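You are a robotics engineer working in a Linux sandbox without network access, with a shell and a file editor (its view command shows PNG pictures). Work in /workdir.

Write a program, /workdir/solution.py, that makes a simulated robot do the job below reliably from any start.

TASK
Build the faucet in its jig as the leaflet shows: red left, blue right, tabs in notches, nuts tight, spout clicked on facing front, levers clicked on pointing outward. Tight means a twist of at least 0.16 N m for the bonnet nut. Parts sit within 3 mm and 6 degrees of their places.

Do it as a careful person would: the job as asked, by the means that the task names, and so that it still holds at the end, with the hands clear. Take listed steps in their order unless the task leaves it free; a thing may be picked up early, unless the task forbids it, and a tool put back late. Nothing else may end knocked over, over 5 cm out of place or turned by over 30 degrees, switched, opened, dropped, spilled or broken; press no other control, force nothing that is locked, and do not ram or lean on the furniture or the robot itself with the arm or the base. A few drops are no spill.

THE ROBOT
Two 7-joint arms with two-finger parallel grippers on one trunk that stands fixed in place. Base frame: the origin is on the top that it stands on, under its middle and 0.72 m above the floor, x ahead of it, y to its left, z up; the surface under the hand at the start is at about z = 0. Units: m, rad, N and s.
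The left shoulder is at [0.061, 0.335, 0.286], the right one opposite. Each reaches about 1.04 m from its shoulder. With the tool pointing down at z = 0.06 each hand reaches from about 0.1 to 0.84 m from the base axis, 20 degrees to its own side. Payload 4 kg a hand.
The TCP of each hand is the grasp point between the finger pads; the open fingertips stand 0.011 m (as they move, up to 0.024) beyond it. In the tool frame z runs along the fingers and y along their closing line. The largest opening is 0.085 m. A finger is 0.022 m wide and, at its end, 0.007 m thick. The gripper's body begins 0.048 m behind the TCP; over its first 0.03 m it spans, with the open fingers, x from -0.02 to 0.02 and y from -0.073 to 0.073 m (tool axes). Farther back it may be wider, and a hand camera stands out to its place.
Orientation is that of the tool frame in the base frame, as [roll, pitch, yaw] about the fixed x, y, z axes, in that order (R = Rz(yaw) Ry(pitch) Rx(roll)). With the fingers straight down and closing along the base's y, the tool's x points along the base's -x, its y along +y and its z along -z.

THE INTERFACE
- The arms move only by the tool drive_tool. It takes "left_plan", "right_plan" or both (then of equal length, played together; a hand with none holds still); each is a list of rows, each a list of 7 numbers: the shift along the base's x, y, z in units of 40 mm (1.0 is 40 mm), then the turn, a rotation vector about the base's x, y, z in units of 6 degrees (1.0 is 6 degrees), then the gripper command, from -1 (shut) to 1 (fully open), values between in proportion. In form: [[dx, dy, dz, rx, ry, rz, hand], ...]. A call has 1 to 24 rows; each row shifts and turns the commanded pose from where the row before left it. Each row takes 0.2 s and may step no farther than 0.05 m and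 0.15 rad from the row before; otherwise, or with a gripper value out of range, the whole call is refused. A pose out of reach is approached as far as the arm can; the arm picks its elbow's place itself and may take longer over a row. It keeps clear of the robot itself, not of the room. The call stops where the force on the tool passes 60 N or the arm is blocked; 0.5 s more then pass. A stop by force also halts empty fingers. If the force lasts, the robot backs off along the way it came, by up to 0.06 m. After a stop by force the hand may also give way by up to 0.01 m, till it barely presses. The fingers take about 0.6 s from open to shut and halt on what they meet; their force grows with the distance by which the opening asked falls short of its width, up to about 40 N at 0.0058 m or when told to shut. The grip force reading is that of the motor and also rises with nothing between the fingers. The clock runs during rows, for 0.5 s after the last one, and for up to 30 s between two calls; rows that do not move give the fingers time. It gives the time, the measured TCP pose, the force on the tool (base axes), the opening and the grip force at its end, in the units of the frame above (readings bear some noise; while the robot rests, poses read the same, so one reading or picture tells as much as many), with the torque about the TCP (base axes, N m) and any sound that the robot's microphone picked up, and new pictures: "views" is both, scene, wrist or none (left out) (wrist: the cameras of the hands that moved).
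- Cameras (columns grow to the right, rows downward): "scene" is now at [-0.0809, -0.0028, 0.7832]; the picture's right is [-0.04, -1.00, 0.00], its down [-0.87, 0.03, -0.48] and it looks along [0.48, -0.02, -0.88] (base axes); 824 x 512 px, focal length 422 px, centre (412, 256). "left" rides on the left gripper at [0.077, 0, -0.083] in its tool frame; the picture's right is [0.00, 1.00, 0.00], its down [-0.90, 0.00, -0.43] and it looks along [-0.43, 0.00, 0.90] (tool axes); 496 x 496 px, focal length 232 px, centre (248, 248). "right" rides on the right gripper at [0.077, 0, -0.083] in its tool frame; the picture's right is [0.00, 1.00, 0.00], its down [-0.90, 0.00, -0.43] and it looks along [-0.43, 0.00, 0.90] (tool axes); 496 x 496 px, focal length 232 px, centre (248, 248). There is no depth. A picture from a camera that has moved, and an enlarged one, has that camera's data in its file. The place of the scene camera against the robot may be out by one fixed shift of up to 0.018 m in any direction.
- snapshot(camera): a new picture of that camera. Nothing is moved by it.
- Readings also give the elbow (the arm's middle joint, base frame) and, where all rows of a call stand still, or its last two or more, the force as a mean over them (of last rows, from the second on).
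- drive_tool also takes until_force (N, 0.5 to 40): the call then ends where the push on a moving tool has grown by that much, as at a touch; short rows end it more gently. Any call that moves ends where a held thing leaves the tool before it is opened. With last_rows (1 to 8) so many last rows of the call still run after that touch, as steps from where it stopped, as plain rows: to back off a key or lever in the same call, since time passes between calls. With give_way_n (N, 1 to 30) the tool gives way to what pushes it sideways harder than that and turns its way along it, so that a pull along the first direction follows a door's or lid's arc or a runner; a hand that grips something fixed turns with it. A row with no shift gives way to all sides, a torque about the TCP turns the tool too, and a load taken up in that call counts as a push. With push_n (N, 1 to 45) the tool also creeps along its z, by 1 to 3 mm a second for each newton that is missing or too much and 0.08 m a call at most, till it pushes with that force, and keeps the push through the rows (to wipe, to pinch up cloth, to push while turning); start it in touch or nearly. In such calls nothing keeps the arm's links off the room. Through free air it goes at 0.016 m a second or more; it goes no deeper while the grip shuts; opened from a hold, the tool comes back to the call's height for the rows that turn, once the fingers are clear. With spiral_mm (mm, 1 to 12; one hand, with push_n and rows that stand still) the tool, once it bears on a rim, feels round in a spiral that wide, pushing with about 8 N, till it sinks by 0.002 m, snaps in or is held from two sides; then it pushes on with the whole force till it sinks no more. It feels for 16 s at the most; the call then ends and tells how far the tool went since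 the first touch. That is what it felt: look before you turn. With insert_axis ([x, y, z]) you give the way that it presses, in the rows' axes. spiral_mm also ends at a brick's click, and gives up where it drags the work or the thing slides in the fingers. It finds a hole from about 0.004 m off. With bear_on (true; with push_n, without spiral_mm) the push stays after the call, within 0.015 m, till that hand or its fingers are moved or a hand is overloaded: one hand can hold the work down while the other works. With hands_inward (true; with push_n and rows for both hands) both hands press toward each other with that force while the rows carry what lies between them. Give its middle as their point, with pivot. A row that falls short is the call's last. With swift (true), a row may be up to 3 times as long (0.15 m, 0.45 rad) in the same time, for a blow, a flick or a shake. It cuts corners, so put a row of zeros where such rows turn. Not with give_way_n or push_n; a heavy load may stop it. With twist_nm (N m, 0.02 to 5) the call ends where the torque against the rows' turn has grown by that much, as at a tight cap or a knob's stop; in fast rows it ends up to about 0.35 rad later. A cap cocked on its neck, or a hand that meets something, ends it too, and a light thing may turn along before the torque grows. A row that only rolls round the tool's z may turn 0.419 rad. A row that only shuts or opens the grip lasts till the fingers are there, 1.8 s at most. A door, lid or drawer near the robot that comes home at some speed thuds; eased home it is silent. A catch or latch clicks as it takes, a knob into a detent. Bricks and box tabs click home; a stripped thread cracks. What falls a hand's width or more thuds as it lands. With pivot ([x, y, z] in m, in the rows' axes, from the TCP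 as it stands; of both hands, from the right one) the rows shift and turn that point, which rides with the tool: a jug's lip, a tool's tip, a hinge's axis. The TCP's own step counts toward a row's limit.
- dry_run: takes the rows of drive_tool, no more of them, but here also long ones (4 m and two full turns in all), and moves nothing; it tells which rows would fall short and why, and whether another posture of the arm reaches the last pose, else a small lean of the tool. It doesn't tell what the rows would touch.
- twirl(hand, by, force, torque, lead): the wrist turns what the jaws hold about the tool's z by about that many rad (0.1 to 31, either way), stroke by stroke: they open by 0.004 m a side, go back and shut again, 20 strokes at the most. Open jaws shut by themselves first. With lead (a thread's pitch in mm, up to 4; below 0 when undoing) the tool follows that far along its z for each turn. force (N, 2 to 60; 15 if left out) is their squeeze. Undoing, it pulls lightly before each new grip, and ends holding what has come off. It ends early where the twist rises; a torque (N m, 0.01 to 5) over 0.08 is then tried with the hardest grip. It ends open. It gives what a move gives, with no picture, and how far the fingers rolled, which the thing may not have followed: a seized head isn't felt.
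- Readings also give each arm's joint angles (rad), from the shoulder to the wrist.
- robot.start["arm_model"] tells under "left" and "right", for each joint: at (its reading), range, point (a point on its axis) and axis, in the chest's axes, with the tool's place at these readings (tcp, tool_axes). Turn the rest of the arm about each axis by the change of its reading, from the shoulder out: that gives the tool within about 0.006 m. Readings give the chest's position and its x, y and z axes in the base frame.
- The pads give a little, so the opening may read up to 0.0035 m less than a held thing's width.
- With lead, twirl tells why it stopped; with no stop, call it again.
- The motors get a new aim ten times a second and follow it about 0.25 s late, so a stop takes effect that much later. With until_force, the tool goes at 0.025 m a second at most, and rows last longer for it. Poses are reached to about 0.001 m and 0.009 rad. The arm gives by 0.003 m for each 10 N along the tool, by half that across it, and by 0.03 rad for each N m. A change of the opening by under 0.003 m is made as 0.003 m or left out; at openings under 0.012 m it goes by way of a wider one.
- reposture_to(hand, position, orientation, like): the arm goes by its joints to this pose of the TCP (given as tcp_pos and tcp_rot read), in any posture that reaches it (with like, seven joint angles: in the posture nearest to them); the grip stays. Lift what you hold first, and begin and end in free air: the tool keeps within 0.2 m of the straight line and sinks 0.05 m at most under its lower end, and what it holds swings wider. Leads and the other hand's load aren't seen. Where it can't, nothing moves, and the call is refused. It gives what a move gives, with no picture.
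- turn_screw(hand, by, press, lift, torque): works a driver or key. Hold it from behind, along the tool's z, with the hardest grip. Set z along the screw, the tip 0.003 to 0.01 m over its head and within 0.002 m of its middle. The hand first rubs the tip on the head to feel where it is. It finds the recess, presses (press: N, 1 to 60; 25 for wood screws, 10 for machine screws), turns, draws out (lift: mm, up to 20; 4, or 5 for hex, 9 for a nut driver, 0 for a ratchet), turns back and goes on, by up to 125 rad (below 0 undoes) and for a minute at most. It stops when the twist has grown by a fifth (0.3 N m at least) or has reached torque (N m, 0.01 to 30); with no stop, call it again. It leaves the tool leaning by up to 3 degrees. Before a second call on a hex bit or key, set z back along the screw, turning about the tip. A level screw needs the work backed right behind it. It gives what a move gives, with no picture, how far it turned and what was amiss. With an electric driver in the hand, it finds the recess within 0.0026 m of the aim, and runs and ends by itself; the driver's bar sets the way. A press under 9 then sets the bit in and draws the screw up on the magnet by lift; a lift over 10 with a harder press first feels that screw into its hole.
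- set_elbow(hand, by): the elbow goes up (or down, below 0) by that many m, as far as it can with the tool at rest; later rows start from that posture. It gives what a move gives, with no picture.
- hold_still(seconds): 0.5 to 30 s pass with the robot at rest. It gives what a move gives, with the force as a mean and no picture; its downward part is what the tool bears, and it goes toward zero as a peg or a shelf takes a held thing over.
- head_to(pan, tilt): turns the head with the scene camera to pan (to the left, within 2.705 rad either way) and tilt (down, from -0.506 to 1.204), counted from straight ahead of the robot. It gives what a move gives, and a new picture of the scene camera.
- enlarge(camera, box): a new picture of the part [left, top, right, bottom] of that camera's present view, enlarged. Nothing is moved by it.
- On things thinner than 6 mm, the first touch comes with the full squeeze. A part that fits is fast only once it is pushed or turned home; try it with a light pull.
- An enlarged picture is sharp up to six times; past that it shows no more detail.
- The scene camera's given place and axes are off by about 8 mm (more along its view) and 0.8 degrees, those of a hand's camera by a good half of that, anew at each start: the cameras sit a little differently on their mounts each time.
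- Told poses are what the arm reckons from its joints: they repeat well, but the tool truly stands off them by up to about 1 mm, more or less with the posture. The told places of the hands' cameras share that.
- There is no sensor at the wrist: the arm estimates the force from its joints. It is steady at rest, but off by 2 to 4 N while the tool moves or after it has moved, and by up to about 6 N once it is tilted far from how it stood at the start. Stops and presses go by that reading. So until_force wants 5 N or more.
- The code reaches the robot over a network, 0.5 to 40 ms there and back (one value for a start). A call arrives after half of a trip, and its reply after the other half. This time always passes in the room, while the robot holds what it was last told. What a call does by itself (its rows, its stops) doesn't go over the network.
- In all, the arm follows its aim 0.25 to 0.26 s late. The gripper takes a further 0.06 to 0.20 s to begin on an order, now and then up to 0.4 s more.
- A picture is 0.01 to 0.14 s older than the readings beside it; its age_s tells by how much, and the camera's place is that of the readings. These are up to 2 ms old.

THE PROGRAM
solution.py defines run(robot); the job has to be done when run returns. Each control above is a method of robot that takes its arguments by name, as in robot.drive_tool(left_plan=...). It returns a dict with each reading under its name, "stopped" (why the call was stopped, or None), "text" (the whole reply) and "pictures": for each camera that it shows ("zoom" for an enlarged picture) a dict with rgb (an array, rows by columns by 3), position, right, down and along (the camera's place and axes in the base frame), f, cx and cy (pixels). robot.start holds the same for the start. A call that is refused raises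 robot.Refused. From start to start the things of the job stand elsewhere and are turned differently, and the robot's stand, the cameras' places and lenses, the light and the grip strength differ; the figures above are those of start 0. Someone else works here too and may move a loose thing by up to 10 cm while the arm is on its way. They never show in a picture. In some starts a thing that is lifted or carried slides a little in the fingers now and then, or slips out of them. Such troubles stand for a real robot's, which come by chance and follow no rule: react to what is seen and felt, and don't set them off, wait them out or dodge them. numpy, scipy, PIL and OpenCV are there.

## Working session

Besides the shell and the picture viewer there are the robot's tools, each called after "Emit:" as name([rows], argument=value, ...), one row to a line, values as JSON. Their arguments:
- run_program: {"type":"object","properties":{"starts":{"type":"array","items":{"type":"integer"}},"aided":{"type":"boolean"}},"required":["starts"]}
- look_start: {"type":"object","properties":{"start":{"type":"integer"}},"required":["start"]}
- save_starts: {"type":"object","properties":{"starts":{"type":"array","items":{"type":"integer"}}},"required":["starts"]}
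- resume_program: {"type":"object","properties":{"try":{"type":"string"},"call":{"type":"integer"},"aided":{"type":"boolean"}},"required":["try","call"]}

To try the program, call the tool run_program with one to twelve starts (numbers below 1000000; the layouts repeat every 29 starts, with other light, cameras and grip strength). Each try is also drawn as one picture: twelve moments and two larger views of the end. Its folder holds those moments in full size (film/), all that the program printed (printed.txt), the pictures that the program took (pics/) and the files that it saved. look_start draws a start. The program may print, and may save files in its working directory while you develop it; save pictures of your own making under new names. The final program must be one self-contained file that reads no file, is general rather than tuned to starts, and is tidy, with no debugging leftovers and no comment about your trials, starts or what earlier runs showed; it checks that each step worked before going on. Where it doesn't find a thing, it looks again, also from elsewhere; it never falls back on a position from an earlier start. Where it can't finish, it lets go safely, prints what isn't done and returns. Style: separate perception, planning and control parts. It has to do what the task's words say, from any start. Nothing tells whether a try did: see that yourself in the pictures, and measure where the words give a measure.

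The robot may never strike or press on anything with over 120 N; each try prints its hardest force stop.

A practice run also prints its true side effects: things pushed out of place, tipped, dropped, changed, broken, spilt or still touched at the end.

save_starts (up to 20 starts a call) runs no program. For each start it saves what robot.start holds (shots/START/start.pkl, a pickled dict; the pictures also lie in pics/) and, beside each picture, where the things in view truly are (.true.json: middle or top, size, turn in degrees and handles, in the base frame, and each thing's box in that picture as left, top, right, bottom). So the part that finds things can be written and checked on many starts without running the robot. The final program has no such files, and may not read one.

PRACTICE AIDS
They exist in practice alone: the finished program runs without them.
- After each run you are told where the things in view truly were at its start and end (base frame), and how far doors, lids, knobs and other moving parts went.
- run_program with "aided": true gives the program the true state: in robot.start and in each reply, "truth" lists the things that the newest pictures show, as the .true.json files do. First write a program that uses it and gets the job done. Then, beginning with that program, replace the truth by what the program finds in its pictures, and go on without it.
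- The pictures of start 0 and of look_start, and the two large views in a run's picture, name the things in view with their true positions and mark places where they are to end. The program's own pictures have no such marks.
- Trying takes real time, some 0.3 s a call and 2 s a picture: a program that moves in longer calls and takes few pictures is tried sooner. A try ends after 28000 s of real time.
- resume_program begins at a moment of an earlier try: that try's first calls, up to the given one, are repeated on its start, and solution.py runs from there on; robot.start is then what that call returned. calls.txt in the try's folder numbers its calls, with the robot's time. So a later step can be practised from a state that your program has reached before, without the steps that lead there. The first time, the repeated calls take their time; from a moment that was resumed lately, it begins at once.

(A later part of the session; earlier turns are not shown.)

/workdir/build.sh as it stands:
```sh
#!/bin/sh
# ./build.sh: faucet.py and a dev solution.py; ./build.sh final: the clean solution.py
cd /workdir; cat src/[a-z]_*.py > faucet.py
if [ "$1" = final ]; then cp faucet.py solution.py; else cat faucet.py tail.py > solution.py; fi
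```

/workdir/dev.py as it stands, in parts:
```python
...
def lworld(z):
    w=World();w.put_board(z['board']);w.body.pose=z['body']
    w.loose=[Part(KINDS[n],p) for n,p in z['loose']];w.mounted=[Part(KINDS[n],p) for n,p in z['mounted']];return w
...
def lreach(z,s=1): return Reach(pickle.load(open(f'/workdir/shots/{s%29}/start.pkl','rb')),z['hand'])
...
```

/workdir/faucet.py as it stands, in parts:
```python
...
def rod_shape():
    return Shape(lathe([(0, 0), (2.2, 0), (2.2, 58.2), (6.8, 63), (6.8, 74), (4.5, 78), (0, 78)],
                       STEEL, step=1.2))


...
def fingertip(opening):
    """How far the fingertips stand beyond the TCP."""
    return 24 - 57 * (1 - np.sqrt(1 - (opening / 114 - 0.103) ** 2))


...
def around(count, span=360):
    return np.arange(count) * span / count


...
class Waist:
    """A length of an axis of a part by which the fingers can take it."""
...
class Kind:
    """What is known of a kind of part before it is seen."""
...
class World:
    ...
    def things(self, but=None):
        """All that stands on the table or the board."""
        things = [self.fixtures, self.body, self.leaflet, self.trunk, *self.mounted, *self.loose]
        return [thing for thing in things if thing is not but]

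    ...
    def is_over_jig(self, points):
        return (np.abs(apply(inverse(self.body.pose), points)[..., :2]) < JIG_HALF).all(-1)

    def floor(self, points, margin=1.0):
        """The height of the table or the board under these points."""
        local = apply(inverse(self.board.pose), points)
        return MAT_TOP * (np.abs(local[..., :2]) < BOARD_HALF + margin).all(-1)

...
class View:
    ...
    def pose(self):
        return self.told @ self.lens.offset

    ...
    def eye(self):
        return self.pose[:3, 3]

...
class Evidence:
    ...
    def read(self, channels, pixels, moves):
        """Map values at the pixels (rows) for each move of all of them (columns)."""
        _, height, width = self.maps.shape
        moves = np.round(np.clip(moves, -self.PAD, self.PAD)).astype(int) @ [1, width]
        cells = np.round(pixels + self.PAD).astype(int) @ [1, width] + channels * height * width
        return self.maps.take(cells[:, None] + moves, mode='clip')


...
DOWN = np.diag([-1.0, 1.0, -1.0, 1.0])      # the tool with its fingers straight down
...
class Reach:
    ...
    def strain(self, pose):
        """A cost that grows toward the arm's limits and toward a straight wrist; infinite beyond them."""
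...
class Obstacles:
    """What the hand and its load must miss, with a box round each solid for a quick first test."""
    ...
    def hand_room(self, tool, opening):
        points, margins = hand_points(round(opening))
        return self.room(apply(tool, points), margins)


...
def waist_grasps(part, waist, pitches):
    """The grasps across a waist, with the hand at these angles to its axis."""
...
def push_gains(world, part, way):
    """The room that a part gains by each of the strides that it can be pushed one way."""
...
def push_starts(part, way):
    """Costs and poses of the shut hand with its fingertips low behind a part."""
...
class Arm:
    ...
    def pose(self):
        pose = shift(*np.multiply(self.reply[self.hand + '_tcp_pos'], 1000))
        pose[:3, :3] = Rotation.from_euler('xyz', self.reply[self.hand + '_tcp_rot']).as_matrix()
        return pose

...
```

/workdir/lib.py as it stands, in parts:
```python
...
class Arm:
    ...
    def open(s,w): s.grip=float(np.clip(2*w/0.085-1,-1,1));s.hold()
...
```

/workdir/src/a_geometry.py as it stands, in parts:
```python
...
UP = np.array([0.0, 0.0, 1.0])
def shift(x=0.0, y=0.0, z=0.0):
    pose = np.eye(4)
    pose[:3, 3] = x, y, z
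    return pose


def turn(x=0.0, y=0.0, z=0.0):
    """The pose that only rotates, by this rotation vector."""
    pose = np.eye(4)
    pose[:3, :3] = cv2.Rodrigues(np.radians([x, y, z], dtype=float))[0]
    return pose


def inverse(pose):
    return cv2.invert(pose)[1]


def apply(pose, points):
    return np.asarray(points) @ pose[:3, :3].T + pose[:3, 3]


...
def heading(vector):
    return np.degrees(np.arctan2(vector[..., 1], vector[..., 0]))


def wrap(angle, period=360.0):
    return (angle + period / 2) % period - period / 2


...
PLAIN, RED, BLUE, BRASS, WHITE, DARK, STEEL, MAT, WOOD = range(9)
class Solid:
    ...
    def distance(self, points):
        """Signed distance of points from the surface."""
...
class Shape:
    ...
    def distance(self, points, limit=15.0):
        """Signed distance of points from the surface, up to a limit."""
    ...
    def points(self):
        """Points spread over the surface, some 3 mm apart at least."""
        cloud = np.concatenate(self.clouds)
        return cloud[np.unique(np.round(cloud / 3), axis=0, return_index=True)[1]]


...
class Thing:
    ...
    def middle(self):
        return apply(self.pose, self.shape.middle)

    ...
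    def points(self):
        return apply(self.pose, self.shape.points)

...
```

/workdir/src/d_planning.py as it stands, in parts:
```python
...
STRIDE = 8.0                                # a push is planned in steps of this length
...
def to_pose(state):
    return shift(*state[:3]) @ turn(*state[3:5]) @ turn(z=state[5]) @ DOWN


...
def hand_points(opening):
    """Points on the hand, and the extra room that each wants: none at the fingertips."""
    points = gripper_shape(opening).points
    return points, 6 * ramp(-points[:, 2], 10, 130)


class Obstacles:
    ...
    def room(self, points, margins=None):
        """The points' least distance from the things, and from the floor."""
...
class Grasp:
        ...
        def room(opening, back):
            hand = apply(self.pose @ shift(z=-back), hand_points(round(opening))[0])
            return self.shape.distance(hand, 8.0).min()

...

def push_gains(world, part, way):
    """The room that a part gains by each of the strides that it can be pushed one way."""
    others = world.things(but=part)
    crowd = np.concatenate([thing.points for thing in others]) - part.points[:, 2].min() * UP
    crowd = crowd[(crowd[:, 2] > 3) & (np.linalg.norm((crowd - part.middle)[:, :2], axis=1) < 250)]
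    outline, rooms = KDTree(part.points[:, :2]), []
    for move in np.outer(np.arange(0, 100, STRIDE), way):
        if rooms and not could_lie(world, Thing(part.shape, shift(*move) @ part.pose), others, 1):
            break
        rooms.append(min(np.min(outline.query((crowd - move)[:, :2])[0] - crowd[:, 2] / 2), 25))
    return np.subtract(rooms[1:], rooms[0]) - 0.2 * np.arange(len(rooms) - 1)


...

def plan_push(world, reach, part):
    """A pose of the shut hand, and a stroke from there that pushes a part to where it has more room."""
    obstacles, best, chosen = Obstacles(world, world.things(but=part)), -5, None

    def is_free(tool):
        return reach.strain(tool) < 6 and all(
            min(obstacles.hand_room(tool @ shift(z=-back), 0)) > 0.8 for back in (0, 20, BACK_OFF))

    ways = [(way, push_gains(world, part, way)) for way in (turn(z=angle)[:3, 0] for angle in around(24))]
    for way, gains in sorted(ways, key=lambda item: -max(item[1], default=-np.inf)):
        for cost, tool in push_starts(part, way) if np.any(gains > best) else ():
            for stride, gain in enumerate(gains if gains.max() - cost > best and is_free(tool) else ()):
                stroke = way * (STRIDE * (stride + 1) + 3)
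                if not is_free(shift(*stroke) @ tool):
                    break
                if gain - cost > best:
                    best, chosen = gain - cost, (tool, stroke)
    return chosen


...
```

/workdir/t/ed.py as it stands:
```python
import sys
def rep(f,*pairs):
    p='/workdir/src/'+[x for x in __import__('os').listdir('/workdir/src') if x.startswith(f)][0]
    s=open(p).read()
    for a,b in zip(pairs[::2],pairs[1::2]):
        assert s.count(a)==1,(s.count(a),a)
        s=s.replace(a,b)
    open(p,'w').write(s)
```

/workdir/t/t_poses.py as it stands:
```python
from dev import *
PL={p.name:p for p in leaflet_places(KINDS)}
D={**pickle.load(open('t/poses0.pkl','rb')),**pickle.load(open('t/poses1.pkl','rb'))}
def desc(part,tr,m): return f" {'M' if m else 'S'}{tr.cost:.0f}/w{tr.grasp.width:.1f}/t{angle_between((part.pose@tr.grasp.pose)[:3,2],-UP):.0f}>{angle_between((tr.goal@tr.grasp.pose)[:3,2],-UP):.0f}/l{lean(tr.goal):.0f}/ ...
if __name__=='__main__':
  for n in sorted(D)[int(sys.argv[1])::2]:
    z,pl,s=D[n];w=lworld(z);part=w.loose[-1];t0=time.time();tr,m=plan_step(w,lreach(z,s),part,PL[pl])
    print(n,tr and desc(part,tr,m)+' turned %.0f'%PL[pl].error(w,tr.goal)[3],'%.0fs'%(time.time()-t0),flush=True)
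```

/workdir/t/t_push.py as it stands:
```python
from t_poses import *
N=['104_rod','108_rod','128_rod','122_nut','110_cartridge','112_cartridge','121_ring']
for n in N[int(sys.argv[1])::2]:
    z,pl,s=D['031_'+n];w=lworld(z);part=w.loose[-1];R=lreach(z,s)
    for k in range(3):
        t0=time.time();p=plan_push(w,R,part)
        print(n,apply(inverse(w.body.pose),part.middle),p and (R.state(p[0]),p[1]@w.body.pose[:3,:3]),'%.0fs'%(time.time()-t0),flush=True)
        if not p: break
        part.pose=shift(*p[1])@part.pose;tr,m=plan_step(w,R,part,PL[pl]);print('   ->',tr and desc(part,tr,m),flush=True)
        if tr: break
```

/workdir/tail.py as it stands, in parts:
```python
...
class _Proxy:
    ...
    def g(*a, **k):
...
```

```bash
cd /workdir; export OPENBLAS_NUM_THREADS=1 PYTHONPATH=$PYTHONPATH:/workdir; cat > t/dbg1.py <<'E'
from t_poses import *
for n in sys.argv[1:]:
    z,pl,s=D['031_'+n];w=lworld(z);part=w.loose[-1];R=lreach(z,s);O=Obstacles(w,w.things(but=part))
    print(n,[(p.kind.name,apply(inverse(w.body.pose),p.middle).round().tolist()) for p in w.loose if np.linalg.norm(p.middle-part.middle)<150])
    for a in around(12):
        way=(w.body.pose@turn(z=a))[:3,0]*[1,1,0];g=push_gains(w,part,way);S=list(push_starts(part,way))
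        r=np.array([min(O.hand_room(t,0)) for c,t in S]);st=np.array([R.strain(t) for c,t in S])
        print(a,g.round(),len(S),(r>.8).sum(),(st<6).sum(),((r>.8)&(st<6)).sum())
E
python t/dbg1.py 122_nut 128_rod > t/o0 & python t/dbg1.py 108_rod 121_ring > t/o1; wait; cat t/o0 t/o1
```

```text
122_nut [('rod', [-218.0, 118.0, 52.0]), ('nut', [-245.0, 131.0, 20.0])]
0.0 [-7.] 612 0 193 0
30.0 [-4. -6. -5. -1.  3.  8. 14. 20. 27. 35. 42. 50.] 612 0 247 0
60.0 [ 0.  2.  5. 11. 17. 24. 31. 38. 45. 42. 38. 33.] 612 0 234 0
90.0 [ 4.  9. 15. 21. 28. 35. 42. 48. 40. 33. 26.] 612 0 311 0
120.0 [ 7. 14. 21. 28. 35. 43. 50. 54. 51. 43. 35. 28.] 612 0 333 0
150.0 [ 8. 16. 23. 31. 39. 47. 54. 54. 54. 53. 53. 53.] 612 0 366 0
180.0 [ 7. 14. 21. 28. 36. 43. 51. 54. 54. 53. 53.] 612 0 341 0
210.0 [ 4.  9. 15. 22. 29. 37. 44. 51. 54. 53. 53. 53.] 612 0 306 0
240.0 [ 0.  3.  8. 14. 21. 27. 34. 40. 47. 53. 53. 53.] 612 0 237 0
270.0 [-4. -5. -2.  2.  6. 10. 17. 24. 31. 35. 35. 38.] 612 0 203 0
300.0 [-7.] 612 0 189 0
330.0 [] 612 0 201 0
128_rod [('spout', [8.0, 120.0, 82.0]), ('rod', [-66.0, 56.0, 17.0])]
0.0 [-0. -2. -3. -4. -4. -4. -4. -4. -3. -3. -4. -3.] 612 0 574 0
30.0 [ -4.  -9. -14. -19. -24. -28. -33. -37. -40. -43. -46. -49.] 612 0 574 0
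60.0 [ -6. -14. -22. -29. -37. -45. -52.] 612 0 576 0
90.0 [ -6. -13. -21. -29. -36. -44.] 612 0 573 0
120.0 [ -3.  -9. -13. -17. -21. -24. -25. -23. -20. -16. -11.  -6.] 612 0 573 0
150.0 [ 0. -1. -1. -1. -0.  1.  4.  7. 11. 16. 22. 25.] 612 0 571 0
180.0 [-1. -2. -2. -1.  2.  5.  8.] 612 0 577 0
210.0 [ -5. -10. -14.] 612 0 582 0
240.0 [ -8. -15.] 612 0 577 0
270.0 [-8.] 612 0 581 0
300.0 [ -6. -11.] 612 0 576 0
330.0 [ -2.  -4. -12.] 612 0 577 0
108_rod [('spout', [7.0, 120.0, 82.0]), ('rod', [-14.0, 82.0, 16.0])]
0.0 [0. 1. 3. 4. 3. 3. 2. 2. 2. 3. 4. 6.] 612 0 580 0
30.0 [ -4.  -7. -10. -12. -17.] 612 0 577 0
60.0 [ -7. -14. -20. -24.] 612 0 581 0
90.0 [ -8. -16. -24. -26.] 612 0 576 0
120.0 [ -7. -14. -21. -25.] 612 0 579 0
150.0 [ -4.  -8. -12. -15. -18. -20.] 612 0 554 0
180.0 [-0. -0.  0.  1.  2.  4.  7. 10. 14. 19. 24. 29.] 612 0 546 0
210.0 [ 4.  8. 12. 16. 21. 26. 27. 21. 16. 12.] 612 0 580 0
240.0 [ 7. 14. 20. 24. 17.] 612 0 583 0
270.0 [ 8. 16. 24. 23. 16.] 612 0 580 0
300.0 [ 7. 14. 21. 27. 19. 11.] 612 0 579 0
330.0 [ 4.  9. 14. 19. 23. 27. 25. 23. 21. 17.] 612 0 583 0
121_ring [('spout', [6.0, 120.0, 81.0]), ('collar', [-91.0, 70.0, 24.0]), ('ring', [-27.0, 16.0, 66.0])]
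0.0 [  2.  -3.  -4.  -4.  -2.   3.  -3.  -9. -14. -14. -12.  -7.] 612 4 579 4
30.0 [ 6.  4.  4.  4.  5. 11.] 612 0 576 0
60.0 [7. 9. 9.] 612 0 579 0
90.0 [ 5. 11. 17.] 612 12 574 10
120.0 [2. 5. 9.] 612 4 574 4
150.0 [-2. -3. -1.  3.  8.] 612 0 574 0
180.0 [ -6. -11. -13. -12.  -7.  -1.   5.] 612 0 579 0
210.0 [-8.] 612 0 577 0
240.0 [ -7. -13. -13. -13. -10.  -4.   3.  10.] 612 162 573 156
270.0 [-4. -5. -4. -0.  5. 10. 17.] 612 295 580 291
300.0 [ 1. -3. -4. -4. -3.  3.  9. 16.] 612 251 576 247
330.0 [ 1. -4. -4. -4. -5. -5.  1. -3. -4. -5. -3.  2.] 612 108 578 107
```

```bash
cd /workdir/t; cat > e50.py <<'E'
from ed import rep
s=open('/workdir/src/d_planning.py').read()
a=s.index('def push_gains(');b=s.index('def plan_push(')
rep('d',s[a:b],'''def push_gains(world, obstacles, part, way):
    """The room that a part gains by each stride that it can be pushed one way, on the same level."""
    crowd = np.concatenate([thing.points for thing in world.things(but=part)]) - part.points[:, 2].min() * UP
    crowd = crowd[(crowd[:, 2] > 3) & (np.linalg.norm((crowd - part.middle)[:, :2], axis=1) < 250)]
    moves, outline, rooms = np.outer(np.arange(0, 130, STRIDE), way), KDTree(part.points[:, :2]), []
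    levels = world.floor(part.middle + moves, -15) + world.is_over_jig(part.middle + moves)
    gaps = [obstacles.room(part.points + move + 2 * UP)[0] for move in moves]
    for move, level, gap in zip(moves, levels, gaps):
        if level != levels[0] or gap < min(gaps[0], 0.5) - 0.7:
            break
        rooms.append(min(np.min(outline.query((crowd - move)[:, :2])[0] - crowd[:, 2] / 2), 15))
    return np.subtract(rooms[1:], rooms[0]) - 0.2 * np.arange(len(rooms) - 1)


def push_starts(world, part, way):
    """Costs and poses of the shut hand with its fingertips low behind a part."""
    swings = [(0, 0), *[turn(z=heading(way) + angle)[:2, 0] * tilt for tilt in (12, 24) for angle in around(8)]]
    foot = np.r_[part.middle[:2], max(part.points[:, 2].min(), world.floor(part.middle)) + 1.5]
    for swing, twist, aside in itertools.product(swings, around(12), (0, 6, -6)):
        tips = to_pose([*foot + aside * np.cross(UP, way), *swing, heading(way) + twist])
        hand = apply(tips, hand_points(0)[0] - fingertip(0) * UP)
        move = (foot[2] - hand[:, 2].min()) * UP
        while part.distance(hand + move, 3.0).min() < 2:
            move -= 3 * way
        if move[:2].any():
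            cost = np.hypot(*swing) / 8 + abs(wrap(twist, 90)) / 8 + abs(aside) / 2
            yield cost, shift(*move) @ tips @ shift(z=-fingertip(0))


''','push_gains(world, part, way)) for','push_gains(world, obstacles, part, way)) for','in push_starts(part, way) if','in push_starts(world, part, way) if',
'''    ways = [(way, push_gains(world, obstacles, part, way)) for way in (turn(z=angle)[:3, 0] for angle in around(24))]
''','''    ways = [turn(z=angle)[:3, 0] for angle in heading(world.board.pose[:3, 0]) + around(24)]
    ways = [(way, push_gains(world, obstacles, part, way)) for way in ways]
''')
E
python e50.py; cd ..; ./build.sh; export OPENBLAS_NUM_THREADS=1 PYTHONPATH=$PYTHONPATH:/workdir;timeout 570 python t/t_push.py 0 >t/o0 & timeout 570 python t/t_push.py 1 > t/o1; wait; cat t/o0 t/o1
```

```text
104_rod [-88.35  56.05  17.1 ] (array([533.07,  20.12,  37.2 ,   0.  ,  -0.  , 120.01]), array([16.52,  9.39,  0.01])) 17s
   -> None
104_rod [-71.84  65.44  17.11] (array([441.16,  -8.89,  38.13,  -0.  ,  12.  ,  90.01]), array([-75.  ,   0.48,   0.09])) 11s
   ->  S14/w13.6/t16>16/l85/g7,7
128_rod [-66.17  55.76  16.94] (array([542.06,   6.67,  37.2 ,   0.  ,  -0.  , 180.03]), array([11.  , -0.07, -0.03])) 13s
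   -> None
128_rod [-55.17  55.69  16.91] (array([529.23,  -7.31,  37.2 ,   0.  ,  -0.  , 165.03]), array([10.61, -2.92, -0.03])) 26s
   -> None
128_rod [-44.56  52.77  16.88] (array([514.43,   9.51,  37.2 ,   0.  ,  -0.  , 270.03]), array([43.  , -0.28, -0.11])) 13s
   -> None
110_cartridge [-11.44  76.01  22.1 ] (array([ 335.73,    8.25,   39.93,   12.  ,   -0.01, -270.06]), array([123.  ,  -0.1 ,  -0.14])) 2s
   -> None
110_cartridge [111.56  75.91  21.97] (array([ 501.79,  -24.67,   38.16,    0.  ,   -0.  , -165.06]), array([-2.84, 10.63,  0.03])) 7s
   ->  S12/w60.0/t0>0/l90/g4,7
121_ring [-26.99  15.83  65.72] (array([462.8 ,  31.88,  88.79,   0.  ,  -0.  , 225.14]), array([ 7.78, -7.78, -0.02])) 17s
   -> None
121_ring [-19.21   8.06  65.71] (array([447.2 ,  81.16,  89.59, -23.2 ,   6.15, 165.14]), array([ 2.85, 10.63,  0.01])) 8s
   -> None
121_ring [-16.37  18.68  65.72] (array([443.22,  71.47,  89.59, -24.  ,  -0.06,   0.14]), array([-0.  , 11.  ,  0.01])) 11s
   -> None
108_rod [-13.95  81.58  15.88] (array([478.4 , -29.99,  40.33,  -6.19,  23.19, 239.94]), array([ 30.03, -17.97,  -0.08])) 24s
   -> None
108_rod [16.08 63.6  15.8 ] (array([347.7 , -17.3 ,  38.13,   3.09, -11.59, 104.94]), array([-26.19,  -6.58,   0.04])) 20s
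   -> None
108_rod [-10.1   57.03  15.85] (array([478.73,  10.8 ,  37.2 ,   0.  ,  -0.  , 269.94]), array([130.98,  -2.05,  -0.24])) 13s
   ->  S11/w13.6/t6>6/l84/g7,7
122_nut [-244.78  131.37   19.58] (array([638.32, -89.71,  38.13,   5.98, -10.4 , 119.9 ]), array([-51.43, -28.9 ,   0.  ])) 24s
   ->  S3/w31.0/t10>10/l0/g7,7
112_cartridge [67.37 52.17 21.69] (array([400.44,   9.99,  37.87,   0.  ,  -0.  , 270.02]), array([19.  , -0.03,  0.  ])) 7s
   -> None
112_cartridge [86.37 52.14 21.69] (array([342.77, -24.8 ,  37.87,   0.  ,  -0.  , 105.02]), array([  2.83, -10.63,  -0.02])) 10s
   -> None
112_cartridge [89.2  41.51 21.67] (array([298.76,  52.4 ,  37.87,   0.  ,  -0.  ,  45.02]), array([-7.77,  7.79,  0.02])) 18s
   -> None
```

```bash
cd /workdir/t; cat > e51.py <<'E'
from ed import rep
rep('d','''def waist_grasps(part, waist, pitches):
    """The grasps across a waist, with the hand at these angles to its axis."""
''','''def waist_grasps(part, waist, pitches, offsets=(0,)):
    """The grasps across a waist, with the hand at these angles to its axis and the pads so far off centre."""
''','''    for pitch, spin in itertools.product(pitches, spins):
        pose = frame @ shift(z=anchor) @ turn(z=spin) @ turn(y=pitch) @ DOWN
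''','''    for pitch, spin, offset in itertools.product(pitches, spins, offsets):
        pose = frame @ shift(z=anchor) @ turn(z=spin) @ turn(y=pitch) @ DOWN @ shift(offset)
''','''cost + 0.12 * less)''','''cost + 0.12 * less + 0.5 * abs(offset))''',
'''for grasp in waist_grasps(part, waist, pitches)]
    return found''','''for grasp in waist_grasps(part, waist, pitches, (0, 4, -4))]
    return found''')
rep('b','''        Kind('rod', rod_shape(), STEEL, [Waist(63, 74, 13.6, 60)],''','''        Kind('rod', rod_shape(), STEEL, [Waist(63, 74, 13.6, 60), *shaft],''',
'''    hub = Waist(''','''    shaft = [Waist(low, low + 20, 4.4, low, crosswise=np.eye(4), mounts=False) for low in (18, 36)]
    stem, barrel = Waist(28, 58, 8.8, 28.5), Waist(2, 19, 18, -2, crosswise=np.eye(4), mounts=False)
    hub = Waist(''','''colour, [Waist(28, 58, 8.8, 28.5)],''','''colour, [stem, barrel],''')
E
python e51.py; cd ..; ./build.sh; export OPENBLAS_NUM_THREADS=1 PYTHONPATH=$PYTHONPATH:/workdir; timeout 570 python t/t_poses.py 0 >t/o0 & timeout 570 python t/t_poses.py 1 > t/o1; wait; cat t/o0 t/o1; cat t_plan.py
```

```text
031_103_spout  M19/w20.8/t19>60/l0/g7,7 turned -90 2s
031_104_spout  M17/w20.8/t30>50/l0/g7,7 turned 0 3s
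031_108_spout  S25/w21.2/t25>25/l103/g7,7 turned 36 34s
031_110_spout  M10/w20.8/t44>50/l0/g3,3 turned 0 2s
031_116_ring  M4/w23.2/t0>0/l0/g7,7 turned 0 0s
031_122_nut None 15s
031_122_rod  M1/w13.6/t8>0/l0/g7,7 turned 0 0s
031_128_spout  M11/w20.8/t61>60/l0/g7,7 turned 0 0s
031_104_rod  S16/w4.4/t5>5/l85/g5,7 turned 0 21s
031_108_rod None 21s
031_110_cartridge None 44s
031_112_cartridge None 51s
031_121_ring  S11/w23.2/t0>0/l0/g7,7 turned 0 6s
031_122_ring  M9/w23.2/t0>0/l0/g5,7 turned 0 1s
031_128_rod None 21s
from dev import *
import json
LOC=pickle.load(open('loc.pkl','rb'))
def layout(s):
    T={}
    for c in ['scene','left','right']:
        for x in json.load(open(f'shots/{s}/pics/000_{c}.true.json'))['things']: T[x['name'],tuple(x['centre'])]=x
    T=list(T.values());b=[t for t in T if 'board' in t['name']][0]
    w=World();w.put_board(shift(b['centre'][0]*1000,b['centre'][1]*1000)@turn(z=b['yaw']))
    for t in T:
        n=NAME.get(t['name'])
        if not n: continue
        k=KINDS[n];c=np.array(t['centre'])*1000;loc=apply(inverse(w.board.pose),c)
        if t['tilt']<1: P=tpose(n,t);P[2,3]=round(t['foot_top_z'][0]*1000)
        else:
            if 'lever' in n: A=turn(z=t['yaw']+YAW0.get(n,0))@turn(y=t['tilt'])
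            elif 'cart' in n: A=turn(z=t['yaw']+90)@turn(y=90)@turn(z=90)
            else: A=w.board.pose@turn(z=-90 if loc[1]<-135 else 180)@turn(y=t['tilt'])
            P=placed(A,0);P=placed(P,c-apply(P,k.shape.middle))
        for o in LOC:
            if o[0]==s%29 and o[2]==n and o[4]['tilt']>3 and np.linalg.norm(np.array(o[4]['centre'])*1000-c)<3: P=o[3]
        w.loose.append(Part(k,P))
    return w
if __name__=='__main__':
  for s in map(int,sys.argv[1:]):
    w=layout(s);st=pickle.load(open(f'shots/{s}/start.pkl','rb'));reach=Reach(st,'left' if w.body.pose[1,1]<0 else 'right');out=[];t0=time.time()
    for place in leaflet_places(KINDS):
        c=[p for p in w.loose if p.kind is place.kind]
        if not c: out.append(place.name+' unseen');continue
        part=min(c,key=lambda p:np.linalg.norm(p.middle-(w.body.pose@place.home)[:3,3]));o=''
        for k in range(4):
            tr,m=plan_step(w,reach,part,place)
            if tr is None: o+=' NONE';break
            if not m or tr.cost>4 or k: o+=f" {'M' if m else 'S'}{tr.cost:.0f}/p{angle_between(tr.grasp.pose[:3,2],-UP):.0f}/t{angle_between((part.pose@tr.grasp.pose)[:3,2],-UP):.0f}/g{(tr.opening-tr.grasp.width)/2:.0f},{(tr.release-tr.grasp.width)/2:.0f}"
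            part.pose=tr.goal;part.staged=True
            if m: break
        part.pose=w.body.pose@place.home;w.loose.remove(part);w.mounted.append(part)
        if o: out.append(place.name+o)
    print(s,round(time.time()-t0),'; '.join(out),flush=True)
```

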